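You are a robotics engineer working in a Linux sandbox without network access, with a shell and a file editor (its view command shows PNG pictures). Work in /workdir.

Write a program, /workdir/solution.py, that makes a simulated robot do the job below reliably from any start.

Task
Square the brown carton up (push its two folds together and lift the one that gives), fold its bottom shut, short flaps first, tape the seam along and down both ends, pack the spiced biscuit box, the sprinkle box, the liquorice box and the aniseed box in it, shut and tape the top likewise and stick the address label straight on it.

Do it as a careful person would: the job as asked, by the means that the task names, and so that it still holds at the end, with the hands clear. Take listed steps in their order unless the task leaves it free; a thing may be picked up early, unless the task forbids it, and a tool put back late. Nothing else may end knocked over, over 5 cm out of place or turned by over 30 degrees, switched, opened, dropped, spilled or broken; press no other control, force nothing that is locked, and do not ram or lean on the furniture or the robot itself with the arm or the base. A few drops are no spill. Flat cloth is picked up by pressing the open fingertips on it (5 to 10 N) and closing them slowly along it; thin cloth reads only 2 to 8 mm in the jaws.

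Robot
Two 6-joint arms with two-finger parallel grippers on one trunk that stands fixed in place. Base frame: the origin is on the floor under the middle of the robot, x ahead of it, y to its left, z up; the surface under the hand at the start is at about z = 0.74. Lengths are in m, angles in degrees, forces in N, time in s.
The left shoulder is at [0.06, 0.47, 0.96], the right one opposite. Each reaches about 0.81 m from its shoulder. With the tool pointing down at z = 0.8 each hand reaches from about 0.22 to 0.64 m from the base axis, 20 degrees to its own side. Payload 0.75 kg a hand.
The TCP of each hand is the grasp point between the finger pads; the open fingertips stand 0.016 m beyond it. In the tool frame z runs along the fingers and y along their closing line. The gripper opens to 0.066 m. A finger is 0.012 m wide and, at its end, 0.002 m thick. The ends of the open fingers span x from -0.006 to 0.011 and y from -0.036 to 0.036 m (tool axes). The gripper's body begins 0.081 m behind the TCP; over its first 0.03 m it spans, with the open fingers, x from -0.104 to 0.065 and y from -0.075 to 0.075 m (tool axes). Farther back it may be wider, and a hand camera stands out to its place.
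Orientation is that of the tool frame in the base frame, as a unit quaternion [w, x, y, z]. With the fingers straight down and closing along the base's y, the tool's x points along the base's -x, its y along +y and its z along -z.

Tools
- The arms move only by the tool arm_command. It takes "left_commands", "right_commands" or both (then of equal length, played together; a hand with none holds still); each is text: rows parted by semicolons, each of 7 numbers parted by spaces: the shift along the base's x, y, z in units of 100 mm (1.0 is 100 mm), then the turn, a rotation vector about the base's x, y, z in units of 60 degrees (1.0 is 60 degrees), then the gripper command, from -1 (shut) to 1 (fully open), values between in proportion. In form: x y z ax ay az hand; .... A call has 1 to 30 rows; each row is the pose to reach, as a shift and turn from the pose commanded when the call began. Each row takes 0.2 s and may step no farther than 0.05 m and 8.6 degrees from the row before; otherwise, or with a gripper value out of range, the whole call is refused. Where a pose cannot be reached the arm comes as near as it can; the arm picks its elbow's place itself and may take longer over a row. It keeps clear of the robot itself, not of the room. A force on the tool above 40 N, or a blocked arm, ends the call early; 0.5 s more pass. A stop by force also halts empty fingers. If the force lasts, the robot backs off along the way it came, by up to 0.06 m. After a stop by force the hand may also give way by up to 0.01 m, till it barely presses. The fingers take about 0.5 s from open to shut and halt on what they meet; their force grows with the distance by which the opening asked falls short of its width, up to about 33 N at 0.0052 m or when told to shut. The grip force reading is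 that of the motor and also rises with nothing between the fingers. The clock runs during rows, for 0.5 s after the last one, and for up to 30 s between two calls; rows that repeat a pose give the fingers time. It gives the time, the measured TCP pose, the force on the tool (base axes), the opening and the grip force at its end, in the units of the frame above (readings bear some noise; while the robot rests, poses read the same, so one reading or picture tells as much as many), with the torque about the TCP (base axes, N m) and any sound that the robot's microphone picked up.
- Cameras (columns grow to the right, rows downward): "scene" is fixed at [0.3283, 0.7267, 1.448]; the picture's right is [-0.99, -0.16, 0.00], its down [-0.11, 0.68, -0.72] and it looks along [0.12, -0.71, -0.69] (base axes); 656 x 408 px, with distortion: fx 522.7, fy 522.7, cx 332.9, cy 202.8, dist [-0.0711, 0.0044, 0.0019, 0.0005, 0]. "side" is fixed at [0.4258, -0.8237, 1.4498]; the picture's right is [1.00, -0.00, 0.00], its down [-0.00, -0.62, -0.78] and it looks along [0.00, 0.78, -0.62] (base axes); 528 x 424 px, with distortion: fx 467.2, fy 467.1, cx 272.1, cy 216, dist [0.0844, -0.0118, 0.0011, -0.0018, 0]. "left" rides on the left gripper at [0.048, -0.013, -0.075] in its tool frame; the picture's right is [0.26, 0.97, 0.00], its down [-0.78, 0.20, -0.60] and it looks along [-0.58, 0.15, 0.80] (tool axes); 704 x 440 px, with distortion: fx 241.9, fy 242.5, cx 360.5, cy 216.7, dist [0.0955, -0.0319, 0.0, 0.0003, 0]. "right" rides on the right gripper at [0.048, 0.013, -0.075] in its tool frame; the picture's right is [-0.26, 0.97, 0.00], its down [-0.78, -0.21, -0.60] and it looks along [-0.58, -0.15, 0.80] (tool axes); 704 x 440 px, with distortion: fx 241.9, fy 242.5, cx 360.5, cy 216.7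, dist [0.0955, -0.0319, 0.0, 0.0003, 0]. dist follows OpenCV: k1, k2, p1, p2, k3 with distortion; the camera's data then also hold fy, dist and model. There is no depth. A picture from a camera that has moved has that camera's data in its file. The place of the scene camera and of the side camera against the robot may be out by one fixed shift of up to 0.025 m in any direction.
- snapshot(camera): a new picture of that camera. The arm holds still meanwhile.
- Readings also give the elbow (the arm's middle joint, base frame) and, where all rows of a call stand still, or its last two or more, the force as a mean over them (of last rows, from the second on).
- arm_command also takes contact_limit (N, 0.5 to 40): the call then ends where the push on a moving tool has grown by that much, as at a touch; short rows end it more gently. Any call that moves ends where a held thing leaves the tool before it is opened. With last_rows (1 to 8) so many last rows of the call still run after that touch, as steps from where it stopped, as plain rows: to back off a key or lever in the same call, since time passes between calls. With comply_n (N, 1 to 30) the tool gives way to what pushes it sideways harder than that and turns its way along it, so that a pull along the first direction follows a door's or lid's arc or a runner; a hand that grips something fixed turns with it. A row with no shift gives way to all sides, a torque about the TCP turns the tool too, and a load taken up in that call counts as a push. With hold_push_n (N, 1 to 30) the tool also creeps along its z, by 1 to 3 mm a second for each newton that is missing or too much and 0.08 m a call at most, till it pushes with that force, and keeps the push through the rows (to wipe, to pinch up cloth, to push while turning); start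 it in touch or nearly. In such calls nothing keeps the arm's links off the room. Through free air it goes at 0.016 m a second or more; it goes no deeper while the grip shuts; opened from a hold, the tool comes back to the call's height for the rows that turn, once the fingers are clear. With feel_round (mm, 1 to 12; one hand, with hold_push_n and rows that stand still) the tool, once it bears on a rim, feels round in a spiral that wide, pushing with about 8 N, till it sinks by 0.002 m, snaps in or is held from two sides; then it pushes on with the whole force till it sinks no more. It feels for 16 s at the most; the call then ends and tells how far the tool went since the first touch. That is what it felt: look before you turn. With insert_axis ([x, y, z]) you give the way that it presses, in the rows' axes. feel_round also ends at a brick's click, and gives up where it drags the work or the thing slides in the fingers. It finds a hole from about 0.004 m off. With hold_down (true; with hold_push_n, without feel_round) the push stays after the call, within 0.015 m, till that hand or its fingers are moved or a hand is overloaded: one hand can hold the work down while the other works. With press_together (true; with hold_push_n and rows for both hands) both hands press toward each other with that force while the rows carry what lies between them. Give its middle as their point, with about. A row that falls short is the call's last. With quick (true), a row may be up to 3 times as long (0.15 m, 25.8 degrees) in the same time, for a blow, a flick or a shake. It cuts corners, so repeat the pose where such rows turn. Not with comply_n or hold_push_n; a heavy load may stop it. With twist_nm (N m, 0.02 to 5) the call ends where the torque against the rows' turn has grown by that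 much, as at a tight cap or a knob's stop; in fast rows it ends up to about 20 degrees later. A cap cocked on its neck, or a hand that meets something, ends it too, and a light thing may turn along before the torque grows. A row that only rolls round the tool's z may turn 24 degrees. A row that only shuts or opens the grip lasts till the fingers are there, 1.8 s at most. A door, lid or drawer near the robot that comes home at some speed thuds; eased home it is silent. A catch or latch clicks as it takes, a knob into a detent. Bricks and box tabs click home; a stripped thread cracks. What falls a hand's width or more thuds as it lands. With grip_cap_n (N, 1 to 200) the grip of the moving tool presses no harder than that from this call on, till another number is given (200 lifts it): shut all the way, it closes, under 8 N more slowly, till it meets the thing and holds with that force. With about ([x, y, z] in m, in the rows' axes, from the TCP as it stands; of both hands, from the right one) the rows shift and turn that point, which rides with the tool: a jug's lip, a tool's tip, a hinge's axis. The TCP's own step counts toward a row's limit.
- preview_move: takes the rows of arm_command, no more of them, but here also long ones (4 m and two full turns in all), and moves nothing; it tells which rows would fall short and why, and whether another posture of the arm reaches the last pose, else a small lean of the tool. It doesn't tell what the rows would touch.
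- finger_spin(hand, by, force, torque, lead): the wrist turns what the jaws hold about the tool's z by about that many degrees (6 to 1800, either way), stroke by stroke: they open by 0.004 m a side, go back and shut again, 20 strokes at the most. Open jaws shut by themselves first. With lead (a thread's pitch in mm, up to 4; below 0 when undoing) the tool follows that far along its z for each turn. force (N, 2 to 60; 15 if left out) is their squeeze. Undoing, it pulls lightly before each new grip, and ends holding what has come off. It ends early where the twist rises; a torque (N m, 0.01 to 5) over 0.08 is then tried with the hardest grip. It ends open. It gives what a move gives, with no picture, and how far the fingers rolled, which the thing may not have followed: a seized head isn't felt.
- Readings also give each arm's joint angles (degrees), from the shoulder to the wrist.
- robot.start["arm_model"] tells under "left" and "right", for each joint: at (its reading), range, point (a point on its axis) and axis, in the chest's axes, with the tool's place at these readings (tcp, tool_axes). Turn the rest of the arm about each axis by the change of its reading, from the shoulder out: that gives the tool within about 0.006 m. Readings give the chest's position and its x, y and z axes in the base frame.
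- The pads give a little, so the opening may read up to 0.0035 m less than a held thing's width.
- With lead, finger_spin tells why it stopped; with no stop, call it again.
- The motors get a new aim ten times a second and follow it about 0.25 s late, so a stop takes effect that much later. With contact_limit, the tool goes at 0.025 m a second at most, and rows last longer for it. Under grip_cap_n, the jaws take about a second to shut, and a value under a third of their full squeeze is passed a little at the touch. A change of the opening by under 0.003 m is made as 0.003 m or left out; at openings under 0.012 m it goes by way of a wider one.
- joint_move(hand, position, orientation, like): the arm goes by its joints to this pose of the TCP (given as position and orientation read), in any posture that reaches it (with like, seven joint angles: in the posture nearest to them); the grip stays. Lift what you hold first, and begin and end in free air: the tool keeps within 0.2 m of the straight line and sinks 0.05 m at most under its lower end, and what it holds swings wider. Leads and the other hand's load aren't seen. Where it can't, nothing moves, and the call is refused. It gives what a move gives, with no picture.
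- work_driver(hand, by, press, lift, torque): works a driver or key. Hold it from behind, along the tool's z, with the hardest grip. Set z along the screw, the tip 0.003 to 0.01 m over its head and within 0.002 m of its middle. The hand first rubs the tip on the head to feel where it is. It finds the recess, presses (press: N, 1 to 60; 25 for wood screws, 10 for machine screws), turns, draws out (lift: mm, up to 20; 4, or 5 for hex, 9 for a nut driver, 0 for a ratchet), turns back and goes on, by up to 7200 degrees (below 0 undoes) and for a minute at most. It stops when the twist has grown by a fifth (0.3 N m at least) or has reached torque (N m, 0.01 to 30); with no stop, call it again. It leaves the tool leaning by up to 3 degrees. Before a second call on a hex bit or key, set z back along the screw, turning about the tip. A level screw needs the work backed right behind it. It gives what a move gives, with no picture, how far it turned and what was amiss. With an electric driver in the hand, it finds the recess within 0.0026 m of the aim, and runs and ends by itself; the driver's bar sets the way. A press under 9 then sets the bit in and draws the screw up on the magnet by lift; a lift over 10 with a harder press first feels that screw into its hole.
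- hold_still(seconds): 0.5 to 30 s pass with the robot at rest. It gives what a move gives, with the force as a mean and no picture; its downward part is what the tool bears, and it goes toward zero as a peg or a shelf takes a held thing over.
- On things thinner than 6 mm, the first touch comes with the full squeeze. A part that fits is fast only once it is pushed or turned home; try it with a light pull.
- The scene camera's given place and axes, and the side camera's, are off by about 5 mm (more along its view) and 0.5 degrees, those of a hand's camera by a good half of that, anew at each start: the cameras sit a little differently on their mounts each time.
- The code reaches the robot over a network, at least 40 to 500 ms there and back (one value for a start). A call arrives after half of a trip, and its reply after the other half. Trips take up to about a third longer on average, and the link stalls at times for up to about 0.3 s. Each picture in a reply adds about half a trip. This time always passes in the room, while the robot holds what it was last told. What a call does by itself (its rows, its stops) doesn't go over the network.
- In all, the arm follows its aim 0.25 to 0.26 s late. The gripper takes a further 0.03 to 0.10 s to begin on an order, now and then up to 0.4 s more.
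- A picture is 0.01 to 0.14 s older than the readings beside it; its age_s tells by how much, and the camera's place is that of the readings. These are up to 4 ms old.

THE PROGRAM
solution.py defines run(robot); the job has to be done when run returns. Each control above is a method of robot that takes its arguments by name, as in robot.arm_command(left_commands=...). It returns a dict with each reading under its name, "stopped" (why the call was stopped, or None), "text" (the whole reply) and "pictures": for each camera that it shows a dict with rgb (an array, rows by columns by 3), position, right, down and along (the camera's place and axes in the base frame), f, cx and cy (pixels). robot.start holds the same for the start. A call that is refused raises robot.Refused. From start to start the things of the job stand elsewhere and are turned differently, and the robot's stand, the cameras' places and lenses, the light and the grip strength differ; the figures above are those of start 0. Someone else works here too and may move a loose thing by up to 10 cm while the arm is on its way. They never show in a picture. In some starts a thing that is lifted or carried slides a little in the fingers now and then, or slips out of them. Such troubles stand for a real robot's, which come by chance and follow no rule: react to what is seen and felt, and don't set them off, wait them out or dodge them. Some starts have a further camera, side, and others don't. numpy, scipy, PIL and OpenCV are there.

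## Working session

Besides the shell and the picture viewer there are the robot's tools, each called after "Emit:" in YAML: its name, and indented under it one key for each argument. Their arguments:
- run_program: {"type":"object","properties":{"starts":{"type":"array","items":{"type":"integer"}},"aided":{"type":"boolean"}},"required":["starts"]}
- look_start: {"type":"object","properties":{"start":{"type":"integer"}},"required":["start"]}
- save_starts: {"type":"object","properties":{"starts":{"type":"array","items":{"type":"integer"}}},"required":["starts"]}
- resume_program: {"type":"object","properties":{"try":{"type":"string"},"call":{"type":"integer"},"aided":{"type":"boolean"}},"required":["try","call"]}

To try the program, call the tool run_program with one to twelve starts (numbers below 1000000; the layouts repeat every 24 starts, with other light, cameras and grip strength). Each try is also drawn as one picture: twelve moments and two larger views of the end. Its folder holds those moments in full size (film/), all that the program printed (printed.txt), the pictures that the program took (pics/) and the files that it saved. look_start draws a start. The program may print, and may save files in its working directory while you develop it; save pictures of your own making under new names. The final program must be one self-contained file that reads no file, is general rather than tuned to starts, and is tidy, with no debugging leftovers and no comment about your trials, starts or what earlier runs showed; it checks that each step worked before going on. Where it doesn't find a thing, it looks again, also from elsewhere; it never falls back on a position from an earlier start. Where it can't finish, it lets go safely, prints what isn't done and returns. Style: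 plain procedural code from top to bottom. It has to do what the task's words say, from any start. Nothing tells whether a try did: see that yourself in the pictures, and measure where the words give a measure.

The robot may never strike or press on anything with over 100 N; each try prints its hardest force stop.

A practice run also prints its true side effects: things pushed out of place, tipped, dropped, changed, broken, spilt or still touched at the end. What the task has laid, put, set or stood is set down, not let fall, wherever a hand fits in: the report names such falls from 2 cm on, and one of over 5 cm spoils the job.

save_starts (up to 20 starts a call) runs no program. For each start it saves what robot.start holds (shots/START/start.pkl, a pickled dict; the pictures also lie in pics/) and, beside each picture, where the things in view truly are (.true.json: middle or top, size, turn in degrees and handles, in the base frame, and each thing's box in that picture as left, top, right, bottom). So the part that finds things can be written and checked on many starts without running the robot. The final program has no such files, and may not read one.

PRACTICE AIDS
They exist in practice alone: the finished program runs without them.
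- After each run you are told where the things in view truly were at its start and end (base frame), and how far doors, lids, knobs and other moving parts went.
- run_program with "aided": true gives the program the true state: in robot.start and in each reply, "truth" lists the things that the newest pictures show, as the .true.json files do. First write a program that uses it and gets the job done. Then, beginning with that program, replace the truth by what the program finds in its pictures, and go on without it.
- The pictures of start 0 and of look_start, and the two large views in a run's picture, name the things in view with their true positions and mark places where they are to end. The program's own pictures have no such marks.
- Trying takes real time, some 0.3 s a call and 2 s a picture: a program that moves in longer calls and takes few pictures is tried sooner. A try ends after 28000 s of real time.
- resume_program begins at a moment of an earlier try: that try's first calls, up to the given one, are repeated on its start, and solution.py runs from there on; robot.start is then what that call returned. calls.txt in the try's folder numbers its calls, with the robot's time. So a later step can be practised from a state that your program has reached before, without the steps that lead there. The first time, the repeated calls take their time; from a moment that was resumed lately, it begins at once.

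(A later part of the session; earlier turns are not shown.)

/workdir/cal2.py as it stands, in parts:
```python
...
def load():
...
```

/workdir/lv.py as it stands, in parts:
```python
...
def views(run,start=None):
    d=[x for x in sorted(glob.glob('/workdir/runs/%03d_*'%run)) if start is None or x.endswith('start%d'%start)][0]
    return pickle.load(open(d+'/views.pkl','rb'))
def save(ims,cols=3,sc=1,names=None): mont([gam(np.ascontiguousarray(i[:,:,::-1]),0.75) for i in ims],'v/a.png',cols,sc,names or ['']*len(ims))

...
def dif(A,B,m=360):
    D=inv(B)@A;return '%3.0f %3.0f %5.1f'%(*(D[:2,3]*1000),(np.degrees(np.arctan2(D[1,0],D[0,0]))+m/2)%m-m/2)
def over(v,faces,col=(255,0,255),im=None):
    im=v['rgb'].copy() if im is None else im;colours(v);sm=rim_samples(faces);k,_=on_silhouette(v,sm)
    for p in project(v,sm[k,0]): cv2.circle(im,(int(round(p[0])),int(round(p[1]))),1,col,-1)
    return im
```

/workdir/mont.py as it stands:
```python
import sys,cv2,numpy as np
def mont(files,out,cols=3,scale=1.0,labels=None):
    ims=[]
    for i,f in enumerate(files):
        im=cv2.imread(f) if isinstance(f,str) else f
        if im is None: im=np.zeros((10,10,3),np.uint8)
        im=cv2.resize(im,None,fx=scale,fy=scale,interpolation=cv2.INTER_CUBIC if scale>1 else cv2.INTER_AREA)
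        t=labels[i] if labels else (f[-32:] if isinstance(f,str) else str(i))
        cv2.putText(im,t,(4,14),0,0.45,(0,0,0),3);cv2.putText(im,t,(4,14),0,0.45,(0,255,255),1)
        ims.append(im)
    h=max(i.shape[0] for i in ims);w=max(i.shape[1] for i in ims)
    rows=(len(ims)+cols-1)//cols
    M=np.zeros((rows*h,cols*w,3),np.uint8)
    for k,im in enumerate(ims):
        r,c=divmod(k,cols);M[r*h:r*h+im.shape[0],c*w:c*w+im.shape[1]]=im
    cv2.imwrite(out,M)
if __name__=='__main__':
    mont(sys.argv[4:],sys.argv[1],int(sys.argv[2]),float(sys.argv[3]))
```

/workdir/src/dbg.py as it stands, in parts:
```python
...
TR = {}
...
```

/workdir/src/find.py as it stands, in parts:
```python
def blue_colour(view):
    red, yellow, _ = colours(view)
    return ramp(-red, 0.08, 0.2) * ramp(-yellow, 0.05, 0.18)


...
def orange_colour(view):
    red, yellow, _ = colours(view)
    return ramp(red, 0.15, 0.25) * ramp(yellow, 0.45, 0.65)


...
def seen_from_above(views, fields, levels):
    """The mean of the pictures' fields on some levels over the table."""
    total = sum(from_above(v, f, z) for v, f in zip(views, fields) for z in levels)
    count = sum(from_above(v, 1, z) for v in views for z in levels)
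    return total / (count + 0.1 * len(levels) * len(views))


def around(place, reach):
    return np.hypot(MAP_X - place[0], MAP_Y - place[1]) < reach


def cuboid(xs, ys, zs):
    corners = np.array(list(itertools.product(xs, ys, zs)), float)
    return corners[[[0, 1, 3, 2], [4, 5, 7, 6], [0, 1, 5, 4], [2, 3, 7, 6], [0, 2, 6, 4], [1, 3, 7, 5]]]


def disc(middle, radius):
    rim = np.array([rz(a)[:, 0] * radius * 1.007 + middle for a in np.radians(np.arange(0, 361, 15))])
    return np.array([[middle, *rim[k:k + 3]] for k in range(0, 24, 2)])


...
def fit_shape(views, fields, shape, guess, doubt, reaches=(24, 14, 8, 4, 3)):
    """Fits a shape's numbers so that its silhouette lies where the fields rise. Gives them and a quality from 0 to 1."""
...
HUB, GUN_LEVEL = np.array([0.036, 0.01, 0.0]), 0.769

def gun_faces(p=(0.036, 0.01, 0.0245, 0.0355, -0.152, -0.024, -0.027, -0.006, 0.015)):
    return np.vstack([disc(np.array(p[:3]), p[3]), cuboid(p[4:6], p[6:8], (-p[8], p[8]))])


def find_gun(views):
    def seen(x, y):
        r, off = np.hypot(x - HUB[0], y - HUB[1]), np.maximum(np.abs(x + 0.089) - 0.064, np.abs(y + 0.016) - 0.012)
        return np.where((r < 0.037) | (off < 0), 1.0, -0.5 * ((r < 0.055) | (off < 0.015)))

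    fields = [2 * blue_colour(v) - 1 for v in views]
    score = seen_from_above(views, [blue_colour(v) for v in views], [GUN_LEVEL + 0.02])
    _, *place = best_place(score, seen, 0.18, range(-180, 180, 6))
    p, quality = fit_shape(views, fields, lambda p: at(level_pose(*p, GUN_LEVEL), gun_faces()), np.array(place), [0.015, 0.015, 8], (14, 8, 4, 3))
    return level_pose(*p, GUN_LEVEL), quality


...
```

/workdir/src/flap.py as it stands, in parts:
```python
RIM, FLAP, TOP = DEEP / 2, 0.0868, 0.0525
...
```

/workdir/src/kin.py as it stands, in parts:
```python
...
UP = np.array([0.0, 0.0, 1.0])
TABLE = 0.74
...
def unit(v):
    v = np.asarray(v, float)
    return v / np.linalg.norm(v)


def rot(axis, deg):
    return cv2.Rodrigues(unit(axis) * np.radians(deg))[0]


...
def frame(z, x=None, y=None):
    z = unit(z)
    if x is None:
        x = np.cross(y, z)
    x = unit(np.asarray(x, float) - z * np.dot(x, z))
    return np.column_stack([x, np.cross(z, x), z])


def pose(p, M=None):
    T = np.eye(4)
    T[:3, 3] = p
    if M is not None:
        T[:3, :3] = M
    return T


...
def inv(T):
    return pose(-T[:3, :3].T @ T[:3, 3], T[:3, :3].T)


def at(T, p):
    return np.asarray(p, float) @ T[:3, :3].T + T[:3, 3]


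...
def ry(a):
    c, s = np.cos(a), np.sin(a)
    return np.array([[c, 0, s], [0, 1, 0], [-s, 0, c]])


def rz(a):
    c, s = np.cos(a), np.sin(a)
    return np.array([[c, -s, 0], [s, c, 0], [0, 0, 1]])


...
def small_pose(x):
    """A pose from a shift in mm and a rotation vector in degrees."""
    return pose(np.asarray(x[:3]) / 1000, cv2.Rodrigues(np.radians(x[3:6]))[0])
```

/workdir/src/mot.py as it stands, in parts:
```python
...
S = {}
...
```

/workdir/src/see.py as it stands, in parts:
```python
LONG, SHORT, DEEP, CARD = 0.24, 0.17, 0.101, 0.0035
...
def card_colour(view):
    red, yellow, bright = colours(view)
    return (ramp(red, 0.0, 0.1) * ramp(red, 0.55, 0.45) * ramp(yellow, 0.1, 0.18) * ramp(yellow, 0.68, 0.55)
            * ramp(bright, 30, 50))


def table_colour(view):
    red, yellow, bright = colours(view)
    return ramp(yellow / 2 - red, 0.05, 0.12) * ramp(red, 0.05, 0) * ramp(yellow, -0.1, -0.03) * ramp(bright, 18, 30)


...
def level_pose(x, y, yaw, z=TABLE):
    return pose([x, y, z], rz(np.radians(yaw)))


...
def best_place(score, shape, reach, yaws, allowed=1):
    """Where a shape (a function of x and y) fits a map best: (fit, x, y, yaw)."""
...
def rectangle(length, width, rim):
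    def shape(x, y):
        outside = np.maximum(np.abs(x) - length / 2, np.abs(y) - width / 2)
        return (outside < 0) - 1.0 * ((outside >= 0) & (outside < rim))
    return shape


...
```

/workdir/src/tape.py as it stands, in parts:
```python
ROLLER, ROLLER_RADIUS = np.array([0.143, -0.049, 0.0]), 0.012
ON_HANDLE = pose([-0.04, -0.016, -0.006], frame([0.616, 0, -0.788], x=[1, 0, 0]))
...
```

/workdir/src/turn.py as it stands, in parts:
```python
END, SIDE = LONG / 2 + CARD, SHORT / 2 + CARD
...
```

```bash
cd /workdir; cat > q.py <<'E'
from lv import *
for r in (86,91,95,96):
    V=views(r);print(r,[(v['camera'][:2],v['tag'],v['n']) for v in V])
V=views(95)[:6]
save([v['rgb'] for v in V],3,0.85,['%s %s'%(v['camera'],v['tag']) for v in V])
E
python3 q.py; cat src/e2.py | head -40
```

```text
86 [('le', 'spiced biscuit box', 199), ('le', 'spiced biscuit box', 206), ('le', 'spiced biscuit box', 213), ('le', 'sprinkle box', 215), ('le', 'sprinkle box', 222), ('le', 'sprinkle box', 229), ('le', 'liquorice box', 231), ('le', 'liquorice box', 238), ('le', 'liquorice box', 245), ('le', 'aniseed box', 247), ('le', 'aniseed box', 254), ('le', 'aniseed box', 261), ('le', 'aniseed box', 268), ('le', 'aniseed box', 276)]
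91 [('le', 'aniseed box', 278), ('ri', 'aniseed box', 279), ('sc', 'aniseed box', 280), ('si', 'aniseed box', 281), ('le', 'aniseed box', 305), ('ri', 'aniseed box', 306), ('sc', 'aniseed box', 307), ('si', 'aniseed box', 308)]
95 [('ri', 'gun', 320), ('le', 'ready', 323), ('ri', 'ready', 324), ('sc', 'ready', 325), ('si', 'ready', 326), ('le', 'taped', 398), ('ri', 'taped', 399), ('sc', 'taped', 400), ('si', 'taped', 401), ('le', 'taped', 403), ('ri', 'taped', 405)]
96 [('ri', 'taped', 403), ('ri', 'taped', 405), ('ri', 'taped', 407)]

CAM={'left':pose([0.048,-0.013,-0.075],np.column_stack([[0.26,0.97,0],[-0.78,0.2,-0.6],[-0.58,0.15,0.8]])),'right':pose([0.048,0.013,-0.075],np.column_stack([[-0.26,0.97,0],[-0.78,-0.21,-0.6],[-0.58,-0.15,0.8]]))}
def jgo(h,q1):
    q0=S['q'][h].copy(); n=int(np.abs(q1-q0).max()/4)+1
    return go(*[{h:fk(h,q0+(q1-q0)*k/n)} for k in range(1,n+1)],rest=1)
def run(robot):
    dbegin(robot)
    c=TR['brown carton']
    C=pose([c['centre'][0],c['centre'][1],TABLE],rot(UP,c['yaw']+90))
    mid=at(C,[0,-0.085,0]); rng=np.random.default_rng(1); data=[]
    D=frame([0,0,-1],x=[-1,0,0])
    park={'left':pose([0.25,0.55,1.05],D),'right':pose([0.25,-0.6,1.05],D)}
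    go(park)
    for h in HANDS:
        n=0
        while n<36:
            p=np.array([rng.uniform(0.25,0.5),mid[1]-MIRROR[h]*rng.uniform(-0.05,0.3),rng.uniform(0.9,1.05)])
            z=rot([*rng.normal(size=2),0],rng.uniform(0,75))@[0,0,-1]
            T=pose(p,frame(z,x=rng.normal(size=3)))
            Tc=T@CAM[h]; d=unit(mid-Tc[:3,3])
            if d@Tc[:3,2]<np.cos(np.radians(22)) or d[2]>-0.6: continue
            qs=[q for q in ik(h,T) if q[4]>20 and abs(q[3])<100 and abs(q[5])<150]
            if not qs: continue
            q=qs[0]; q0=S['q'][h]
            path=[fk(h,q0+(q-q0)*s) for s in np.linspace(0,1,12)]
            if min(P[2,3] for P in path)<0.89 or max(P[0,3] for P in path)>0.53 or min(P[0,3] for P in path)<0.22: continue
            if not jgo(h,q): continue
            v=look(h); n+=1
            data.append(dict(h=h,q=joints(h),T=tool(h),v=v,F=force(h),dq=np.sign(q-q0)))
        go({h:shifted(S['aim'][h],[0,0,0.05])});jgo(h,ik(h,park[h])[0])
    pickle.dump(dict(C=C,data=data),open('cal.pkl','wb'))
```

View /workdir/v/a.png

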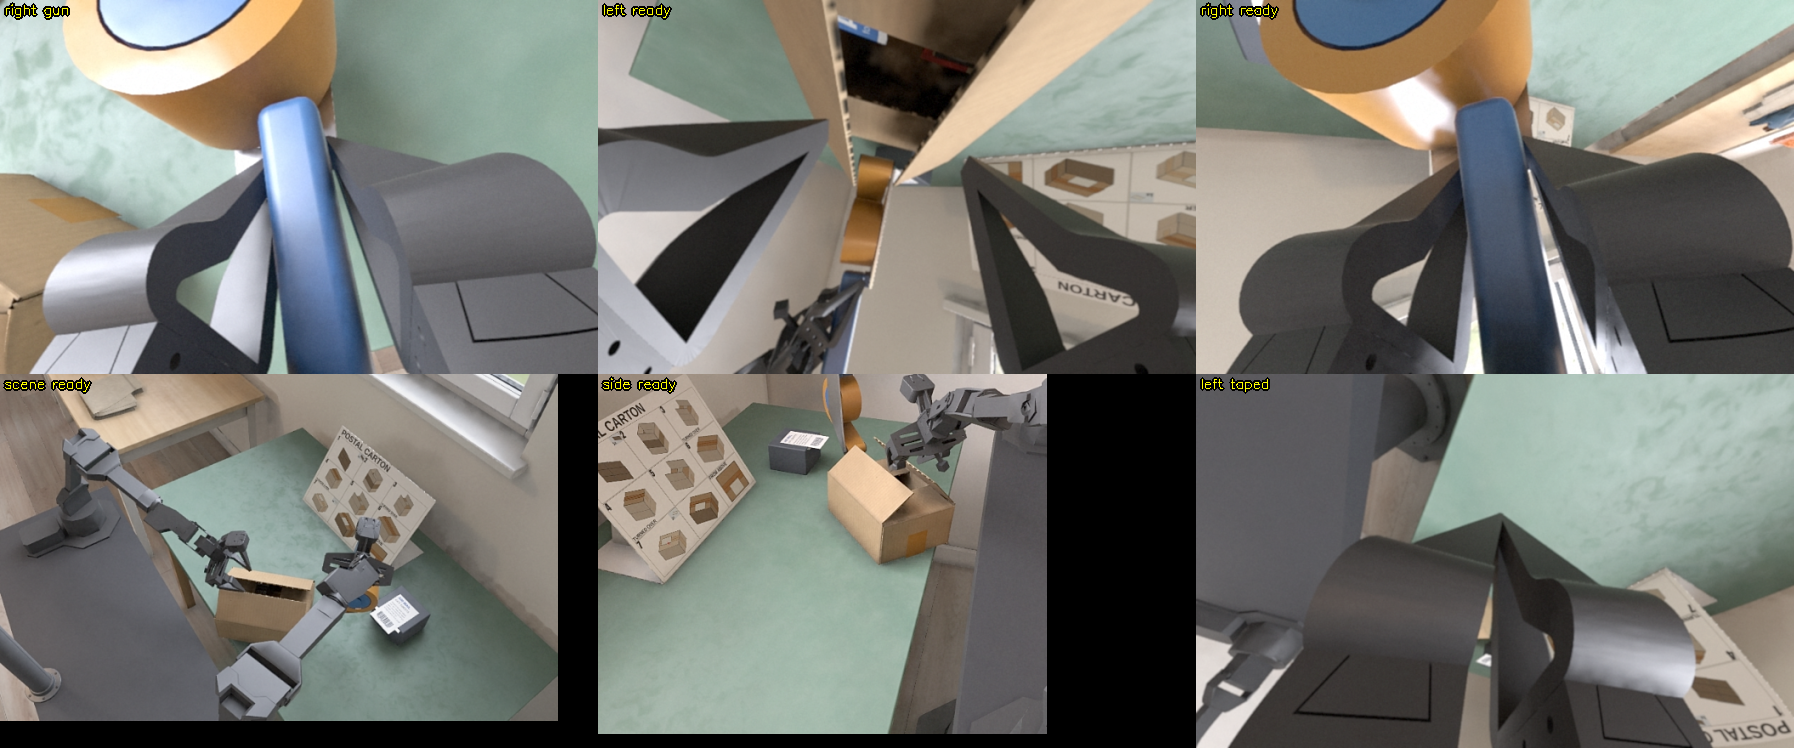

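```bash
cd /workdir; python3 - <<'E'
s=open('src/find.py').read()
a=s.index('def gun_faces');b=s.index('def find_gun')
s=s[:a]+'''def gun_faces():
    """The blue parts of the tape gun: the hub's upper side and the handle."""
    handle = [cuboid(xs, (-0.027, -0.006), (-0.015, 0.015)) for xs in ((-0.152, -0.08), (-0.08, -0.024))]
    return np.vstack([disc(HUB + 0.0245 * UP, 0.0355), *handle])


def gun_in_hand(view):
    """The right hand's pose in the frame of the gun that it holds, with the quality of the fit."""
    def held(p):
        return ON_HANDLE @ inv(small_pose(p))

    view = dict(view, T=inv(view['tool']) @ view['read'] @ small_pose(S['mount']['right']))
    fits = [fit_shape([view], [2 * blue_colour(view) - 1], lambda p: at(inv(held(p)), gun_faces()),
                      np.array([0, 0, 0, 0, droop, 0.0]), [5, 1, 5, 0.5, 8, 0.5], (40, 24, 12, 6, 4)) for droop in (0, -12, -24)]
    p, quality = max(fits, key=lambda fit: fit[1])
    return held(p), quality


'''+s[b:]
s+='''

def carton_faces(shear, upper, lower):
    """The walls and flaps of the upright carton; flaps are given by their angles: near, far, left, right."""
    a = np.radians(shear)
    x, y = (SHORT / 2 + CARD * np.cos(a)) * rz(a)[:, 0], np.array([0, LONG / 2 + CARD * np.cos(a), 0])
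    faces = []
    for k, (out, half) in enumerate(((-x, y), (x, y), (y, x), (-y, x))):
        inward = unit(np.cross(half, UP)) * -np.sign(np.cross(half, UP) @ out)
        faces.append([out + i * half + j * TOP * UP for i, j in ((-1, -1), (1, -1), (1, 1), (-1, 1))])
        for up, angle in ((UP, np.radians(upper[k])), (-UP, np.radians(lower[k]))):
            hinge, edge = out + up * (RIM + 0.002 * np.sin(angle)), half - unit(half) * 0.005
            free = (FLAP if k < 2 else FLAP - CARD) * (up * np.cos(angle) + inward * np.sin(angle))
            faces.append([hinge - edge, hinge + edge, hinge + edge + free, hinge - edge + free])
    return np.array(faces)


def lying_tube(x, y, yaw, angle):
    """The middle of the tube that lies on a long wall at x and y, with its short walls raised by an angle."""
    t = np.radians(angle)
    return level_pose(x, y, yaw) @ pose([0, -SHORT / 2 * np.cos(t), SIDE * np.sin(t) + CARD * np.cos(t) ** 2])


def lying_faces(p):
    return at(lying_tube(*p[:4]) @ pose([0, 0, 0], ry(-np.pi / 2)), carton_faces(p[3] - 90, p[4:8], p[8:12]))


def standing_faces(p, level):
    return at(level_pose(*p[:3], level), carton_faces(p[3], p[4:8], p[8:12]))


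def fit_carton(views, shape, guess, doubt):
    """Fits a carton's shape, from where it is expected and from where its footprint fits best."""
    fields, corners = [card_colour(v) + orange_colour(v) - table_colour(v) for v in views], shape(guess).reshape(-1, 3)
    own = at(inv(level_pose(*guess[:3])), corners)
    levels = TABLE + own[:, 2].max() * np.array([0.2, 0.5, 0.8])
    _, *place = best_place(seen_from_above(views, fields, levels), rectangle(*np.ptp(own[:, :2], axis=0), 0.04), 0.3,
                           guess[2] + np.arange(-56, 57, 7), around(corners.mean(0), 0.2))
    middle = (own.max(0) + own.min(0)) / 2
    other = np.array([*at(level_pose(*place), -middle)[:2], place[2], *guess[3:]])
    return max((fit_shape(views, fields, shape, g, doubt) for g in (guess, other)), key=lambda fit: fit[1])
'''
open('src/find.py','w').write(s)
E
cat > q.py <<'E'
from lv import *
import time
V=views(95)
S['mount']=pickle.load(open('runs/095_start18/mark_taped.pkl','rb'))['S']['mount']
ims=[]
for v in (V[0],V[2]):
    v.pop('colours',0)
    g=v['TR']['blue tape gun'];c=np.array(g['centre']);T=v['true_tool']@inv(ON_HANDLE)
    d=unit(c-np.array(g['handles'][0]));Z=unit(T[:3,2]-d*(d@T[:3,2]));G=pose(c,frame(Z,x=rot(Z,-np.degrees(np.arctan2(0.0175,0.0935)))@d))
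    H,q=gun_in_hand(v);print(q,'roller est-true (gun frame)',(at(inv(G)@v['true_tool']@inv(H),ROLLER)-ROLLER)*1000,'held',H[:3,3],H[:3,2],'true',(inv(G)@v['true_tool'])[:3,3],(inv(G)@v['true_tool'])[:3,2],g['t'],v['n'])
    ims.append(over(v,at(v['true_tool']@inv(H),gun_faces())))
def low(TR):
    c=TR['brown carton'];return level_pose(*c['centre'][:2],c['yaw']+90,TABLE+TOP)@pose([-0.0868,0,0])
for vs,up in ((views(91)[:4],[0,0,0,0]),(views(91)[4:],[48,48,88,88]),(V[5:9],[90]*4)):
    [v.pop('colours',0) for v in vs]
    E=low(vs[-1]['TR']);t0=time.time()
    p,q=fit_carton(vs,lambda p:standing_faces(p,TABLE+TOP),np.array([E[0,3]+0.04,E[1,3]-0.04,np.degrees(np.arctan2(E[1,0],E[0,0]))+15,0,*up,90,90,90,90]),[0.02,0.02,10,0.3,8,8,8,8,.1,.1,.1,.1])
    print(dif(level_pose(*p[:3]),E),p[3:8].round(),q,[round(vs[-1]['TR']['brown carton %s top flap'%k]['now']) for k in ('back','front','left','right')],time.time()-t0)
    ims+=[over(v,standing_faces(p,TABLE+TOP)) for v in vs[1:3]]
save(ims,4,0.68)
E
python3 q.py
```

```text
0.3643410852713178 roller est-true (gun frame) [ 1.384  0.072 -6.24 ] held [-0.042 -0.016 -0.012] [ 0.795 -0.002 -0.607] true [-0.041 -0.018 -0.009] [ 0.766  0.026 -0.642] 320 320
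0.8661417322834646 roller est-true (gun frame) [-0.362  0.35  -2.69 ] held [-0.043 -0.016 -0.006] [ 0.76  -0.003 -0.649] true [-0.043 -0.016 -0.009] [ 0.765  0.027 -0.643] 324 324
  4  -5   4.0 [ 0.  1.  0. -3.  2.] 0.6774193548387096 [0, 1, 0, 0] 0.7440381050109863
 -0  -1  -0.1 [-0. 46. 53. 83. 86.] 0.9292307692307692 [43, 53, 87, 88] 0.718390941619873
  2 -58   0.2 [ 0. 89. 90. 87. 90.] 0.34438775510204084 [90, 90, 90, 90] 0.7138009071350098
```

View /workdir/v/a.png

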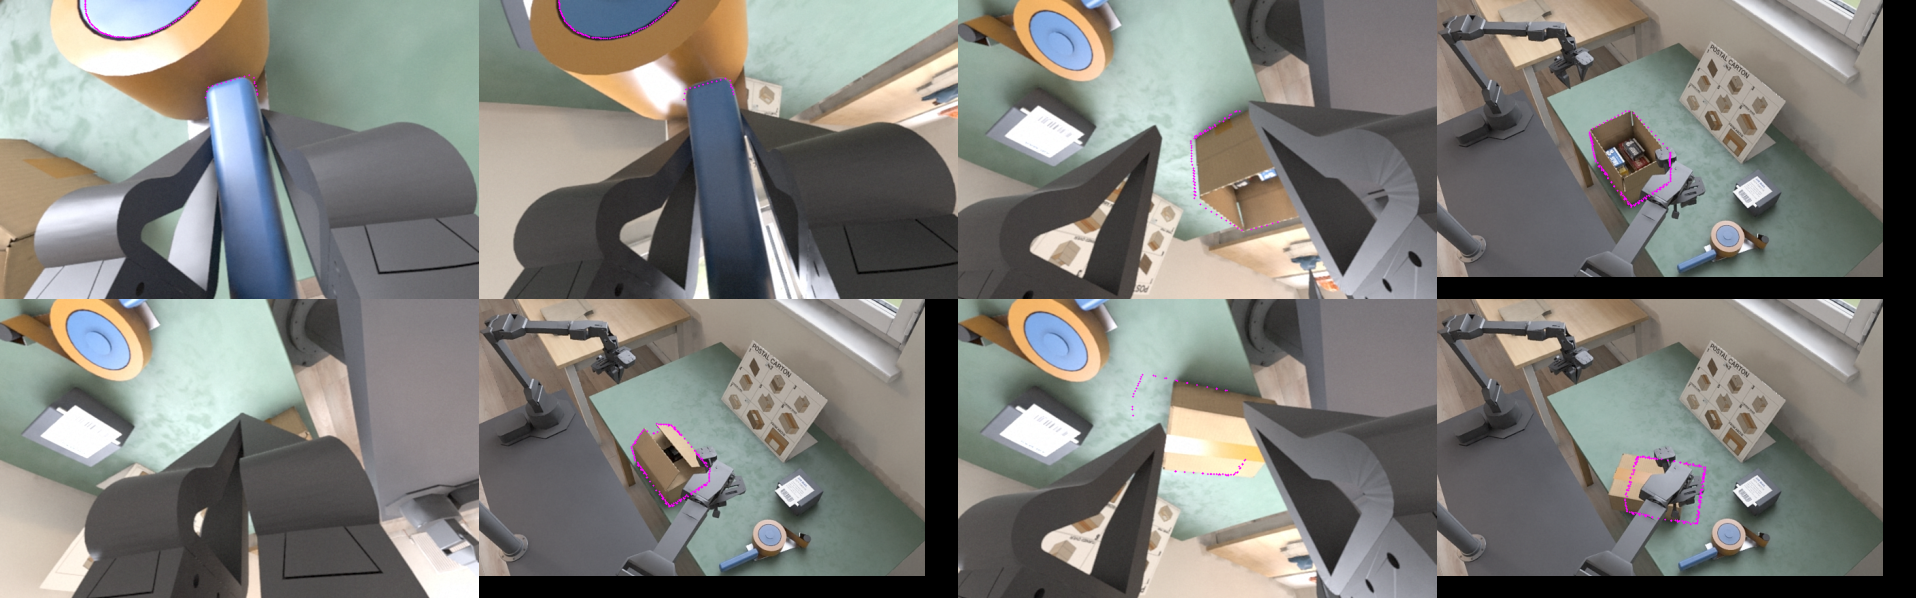

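```bash
cd /workdir; ls; wc -l src/*.py; cat build.py; cat src/kin.py src/cam.py
```

```text
build.py
cal1.py
cal2.py
cal3.py
cal4.py
cal5.py
crop.py
dev.py
dry.py
fitfr.py
lay.py
lay2.py
leg.py
lv.py
mont.py
pics
q.py
q1.py
runs
sh.py
shots
solution.py
src
start0
stiff.py
t.py
t2.py
t3.py
t3b.py
t4.py
t5.py
v
world.pkl
world.py
   37 src/cam.py
  100 src/dbg.py
   39 src/e1.py
   31 src/e2.py
   19 src/e3.py
    8 src/e4.py
  206 src/find.py
   81 src/flap.py
  128 src/kin.py
   15 src/label.py
  269 src/mot.py
  138 src/pack.py
  216 src/see.py
   56 src/sq.py
   24 src/stand.py
   24 src/start.py
  115 src/tape.py
   65 src/turn.py
   46 src/x0.py
   28 src/xlib.py
 1645 total
import sys,glob,os
# usage: build.py part1 part2 ... [@run:mark]
parts=[a for a in sys.argv[1:] if not a.startswith('@')]
res=[a[1:] for a in sys.argv[1:] if a.startswith('@')]
s=''.join(open('/workdir/src/%s.py'%p).read() for p in parts)
if 'dbg' in parts:
    b=None
    if res:
        r,m=res[0].split(':')
        d=glob.glob('/workdir/runs/%03d_*'%int(r))[0]
        b=open(glob.glob(d+'/**/mark_%s.pkl'%m,recursive=True)[0],'rb').read()
        import pickle; print('resume',os.path.basename(d),pickle.loads(b)['n'])
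    s+='\nRESUME = %r\n'%b
open('/workdir/solution.py','w').write(s)
compile(s,'solution.py','exec')
import itertools

import numpy as np
import cv2
from scipy.ndimage import gaussian_filter1d
from scipy.optimize import least_squares
from scipy.spatial.transform import Rotation as Rot

UP = np.array([0.0, 0.0, 1.0])
TABLE = 0.74
SHOULDER = {'left': np.array([0.06, 0.47, 0.96]), 'right': np.array([0.06, -0.47, 0.96])}
MIRROR = {'left': -1.0, 'right': 1.0}
JOINT_LO = np.array([-175.0, -104.0, 2.0, -175.0, -105.0, -175.0])
JOINT_HI = np.array([175.0, 70.0, 178.0, 175.0, 126.0, 175.0])


def unit(v):
    v = np.asarray(v, float)
    return v / np.linalg.norm(v)


def rot(axis, deg):
    return cv2.Rodrigues(unit(axis) * np.radians(deg))[0]


def rotvec(M):
    return np.degrees(Rot.from_matrix(M).as_rotvec())


def from_quat(q):
    return Rot.from_quat([q[1], q[2], q[3], q[0]]).as_matrix()


def to_quat(M):
    return np.roll(Rot.from_matrix(M).as_quat(), 1)


def frame(z, x=None, y=None):
    z = unit(z)
    if x is None:
        x = np.cross(y, z)
    x = unit(np.asarray(x, float) - z * np.dot(x, z))
    return np.column_stack([x, np.cross(z, x), z])


def pose(p, M=None):
    T = np.eye(4)
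    T[:3, 3] = p
    if M is not None:
        T[:3, :3] = M
    return T


def shifted(T, d):
    return pose(T[:3, 3] + np.asarray(d, float), T[:3, :3])


def inv(T):
    return pose(-T[:3, :3].T @ T[:3, 3], T[:3, :3].T)


def at(T, p):
    return np.asarray(p, float) @ T[:3, :3].T + T[:3, 3]


def between(A, B, s):
    turn = cv2.Rodrigues(np.radians(rotvec(B[:3, :3] @ A[:3, :3].T)) * s)[0]
    return pose(A[:3, 3] + s * (B[:3, 3] - A[:3, 3]), turn @ A[:3, :3])


def rx(a):
    c, s = np.cos(a), np.sin(a)
    return np.array([[1, 0, 0], [0, c, -s], [0, s, c]])


def ry(a):
    c, s = np.cos(a), np.sin(a)
    return np.array([[c, 0, s], [0, 1, 0], [-s, 0, c]])


def rz(a):
    c, s = np.cos(a), np.sin(a)
    return np.array([[c, -s, 0], [s, c, 0], [0, 0, 1]])


TOOL_IN_FLANGE = np.array([[0, 0, 1.0], [0, 1, 0], [-1, 0, 0]])
UPPER_ARM = np.array([0.05955, 0, 0.3])
FOREARM, HAND = 0.3, 0.2


def fk(h, q, chain=False):
    m = MIRROR[h]
    a = np.radians(q)
    R2 = rz(m * a[0]) @ ry(a[1])
    elbow = SHOULDER[h] + R2 @ UPPER_ARM
    R3 = R2 @ ry(a[2] - np.pi / 2)
    wrist = elbow + R3[:, 0] * FOREARM
    R6 = R3 @ rx(m * a[3]) @ ry(a[4]) @ rx(m * a[5])
    T = pose(wrist + R6[:, 0] * HAND, R6 @ TOOL_IN_FLANGE)
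    return (T, elbow, wrist) if chain else T


def ik(h, T):
    """Joint solutions (elbow up, facing forward), the usual wrist posture first."""
    m = MIRROR[h]
    w = T[:3, 3] - T[:3, 2] * HAND - SHOULDER[h]
    d, r, l1 = np.linalg.norm(w), np.hypot(w[0], w[1]), np.linalg.norm(UPPER_ARM)
    if not 0.1 < d < l1 + FOREARM - 0.002:
        return []
    yaw = np.arctan2(w[1], w[0])
    rise = np.arctan2(w[2], r) + np.arccos((l1 * l1 + d * d - FOREARM ** 2) / (2 * l1 * d))
    q2 = np.arctan2(UPPER_ARM[2], UPPER_ARM[0]) - rise
    pitch = -np.arctan2(w[2] - l1 * np.sin(rise), r - l1 * np.cos(rise))
    W = (rz(yaw) @ ry(pitch)).T @ T[:3, :3] @ TOOL_IN_FLANGE.T
    out = []
    for s in (1, -1):
        q5 = s * np.arccos(np.clip(W[0, 0], -1, 1))
        q4 = np.arctan2(s * W[1, 0], -s * W[2, 0])
        q6 = np.arctan2(s * W[0, 1], s * W[0, 2])
        q = np.degrees([m * yaw, q2, pitch - q2 + np.pi / 2, m * q4, q5, m * q6])
        if np.all(q > JOINT_LO) and np.all(q < JOINT_HI):
            out.append(q)
    return out


def small_pose(x):
    """A pose from a shift in mm and a rotation vector in degrees."""
    return pose(np.asarray(x[:3]) / 1000, cv2.Rodrigues(np.radians(x[3:6]))[0])


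def make_view(pic):
    """A picture with its lens and its place (camera to base)."""
    K = np.array([[pic['f'], 0, pic['cx']], [0, pic.get('fy', pic['f']), pic['cy']], [0, 0, 1.0]])
    u, _, vt = np.linalg.svd(np.column_stack([pic['right'], pic['down'], pic['along']]))
    dist = np.zeros(5) if pic.get('dist') is None else np.array(pic['dist'], float)
    return {'rgb': np.ascontiguousarray(pic['rgb']), 'K': K, 'dist': dist, 'T': pose(pic['position'], u @ vt)}


def project(view, P, T=None):
    """Pixels of base points; NaN for points behind or far beside the camera."""
    c = at(inv(view['T'] if T is None else T), P)
    z = np.where(c[..., 2] > 0.01, c[..., 2], np.nan)
    x, y = c[..., 0] / z, c[..., 1] / z
    r2 = x * x + y * y
    r2 = np.where(r2 < 3.0, r2, np.nan)
    k1, k2, p1, p2, k3 = view['dist']
    g = 1 + r2 * (k1 + r2 * (k2 + r2 * k3))
    K = view['K']
    return np.stack([K[0, 0] * (x * g + 2 * p1 * x * y + p2 * (r2 + 2 * x * x)) + K[0, 2],
                     K[1, 1] * (y * g + p1 * (r2 + 2 * y * y) + 2 * p2 * x * y) + K[1, 2]], -1)


def rays(view, uv):
    n = cv2.undistortPoints(np.asarray(uv, float).reshape(-1, 1, 2), view['K'], view['dist']).reshape(-1, 2)
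    return np.column_stack([n, np.ones(len(n))]) @ view['T'][:3, :3].T


def on_level(view, uv, z):
    d, o = rays(view, uv), view['T'][:3, 3]
    return o + d * ((z - o[2]) / d[:, 2])[:, None]


def sample(img, uv):
    m = np.nan_to_num(uv, nan=-9.0).astype(np.float32)
    return cv2.remap(img, m[..., 0], m[..., 1], cv2.INTER_LINEAR, borderValue=0)
```

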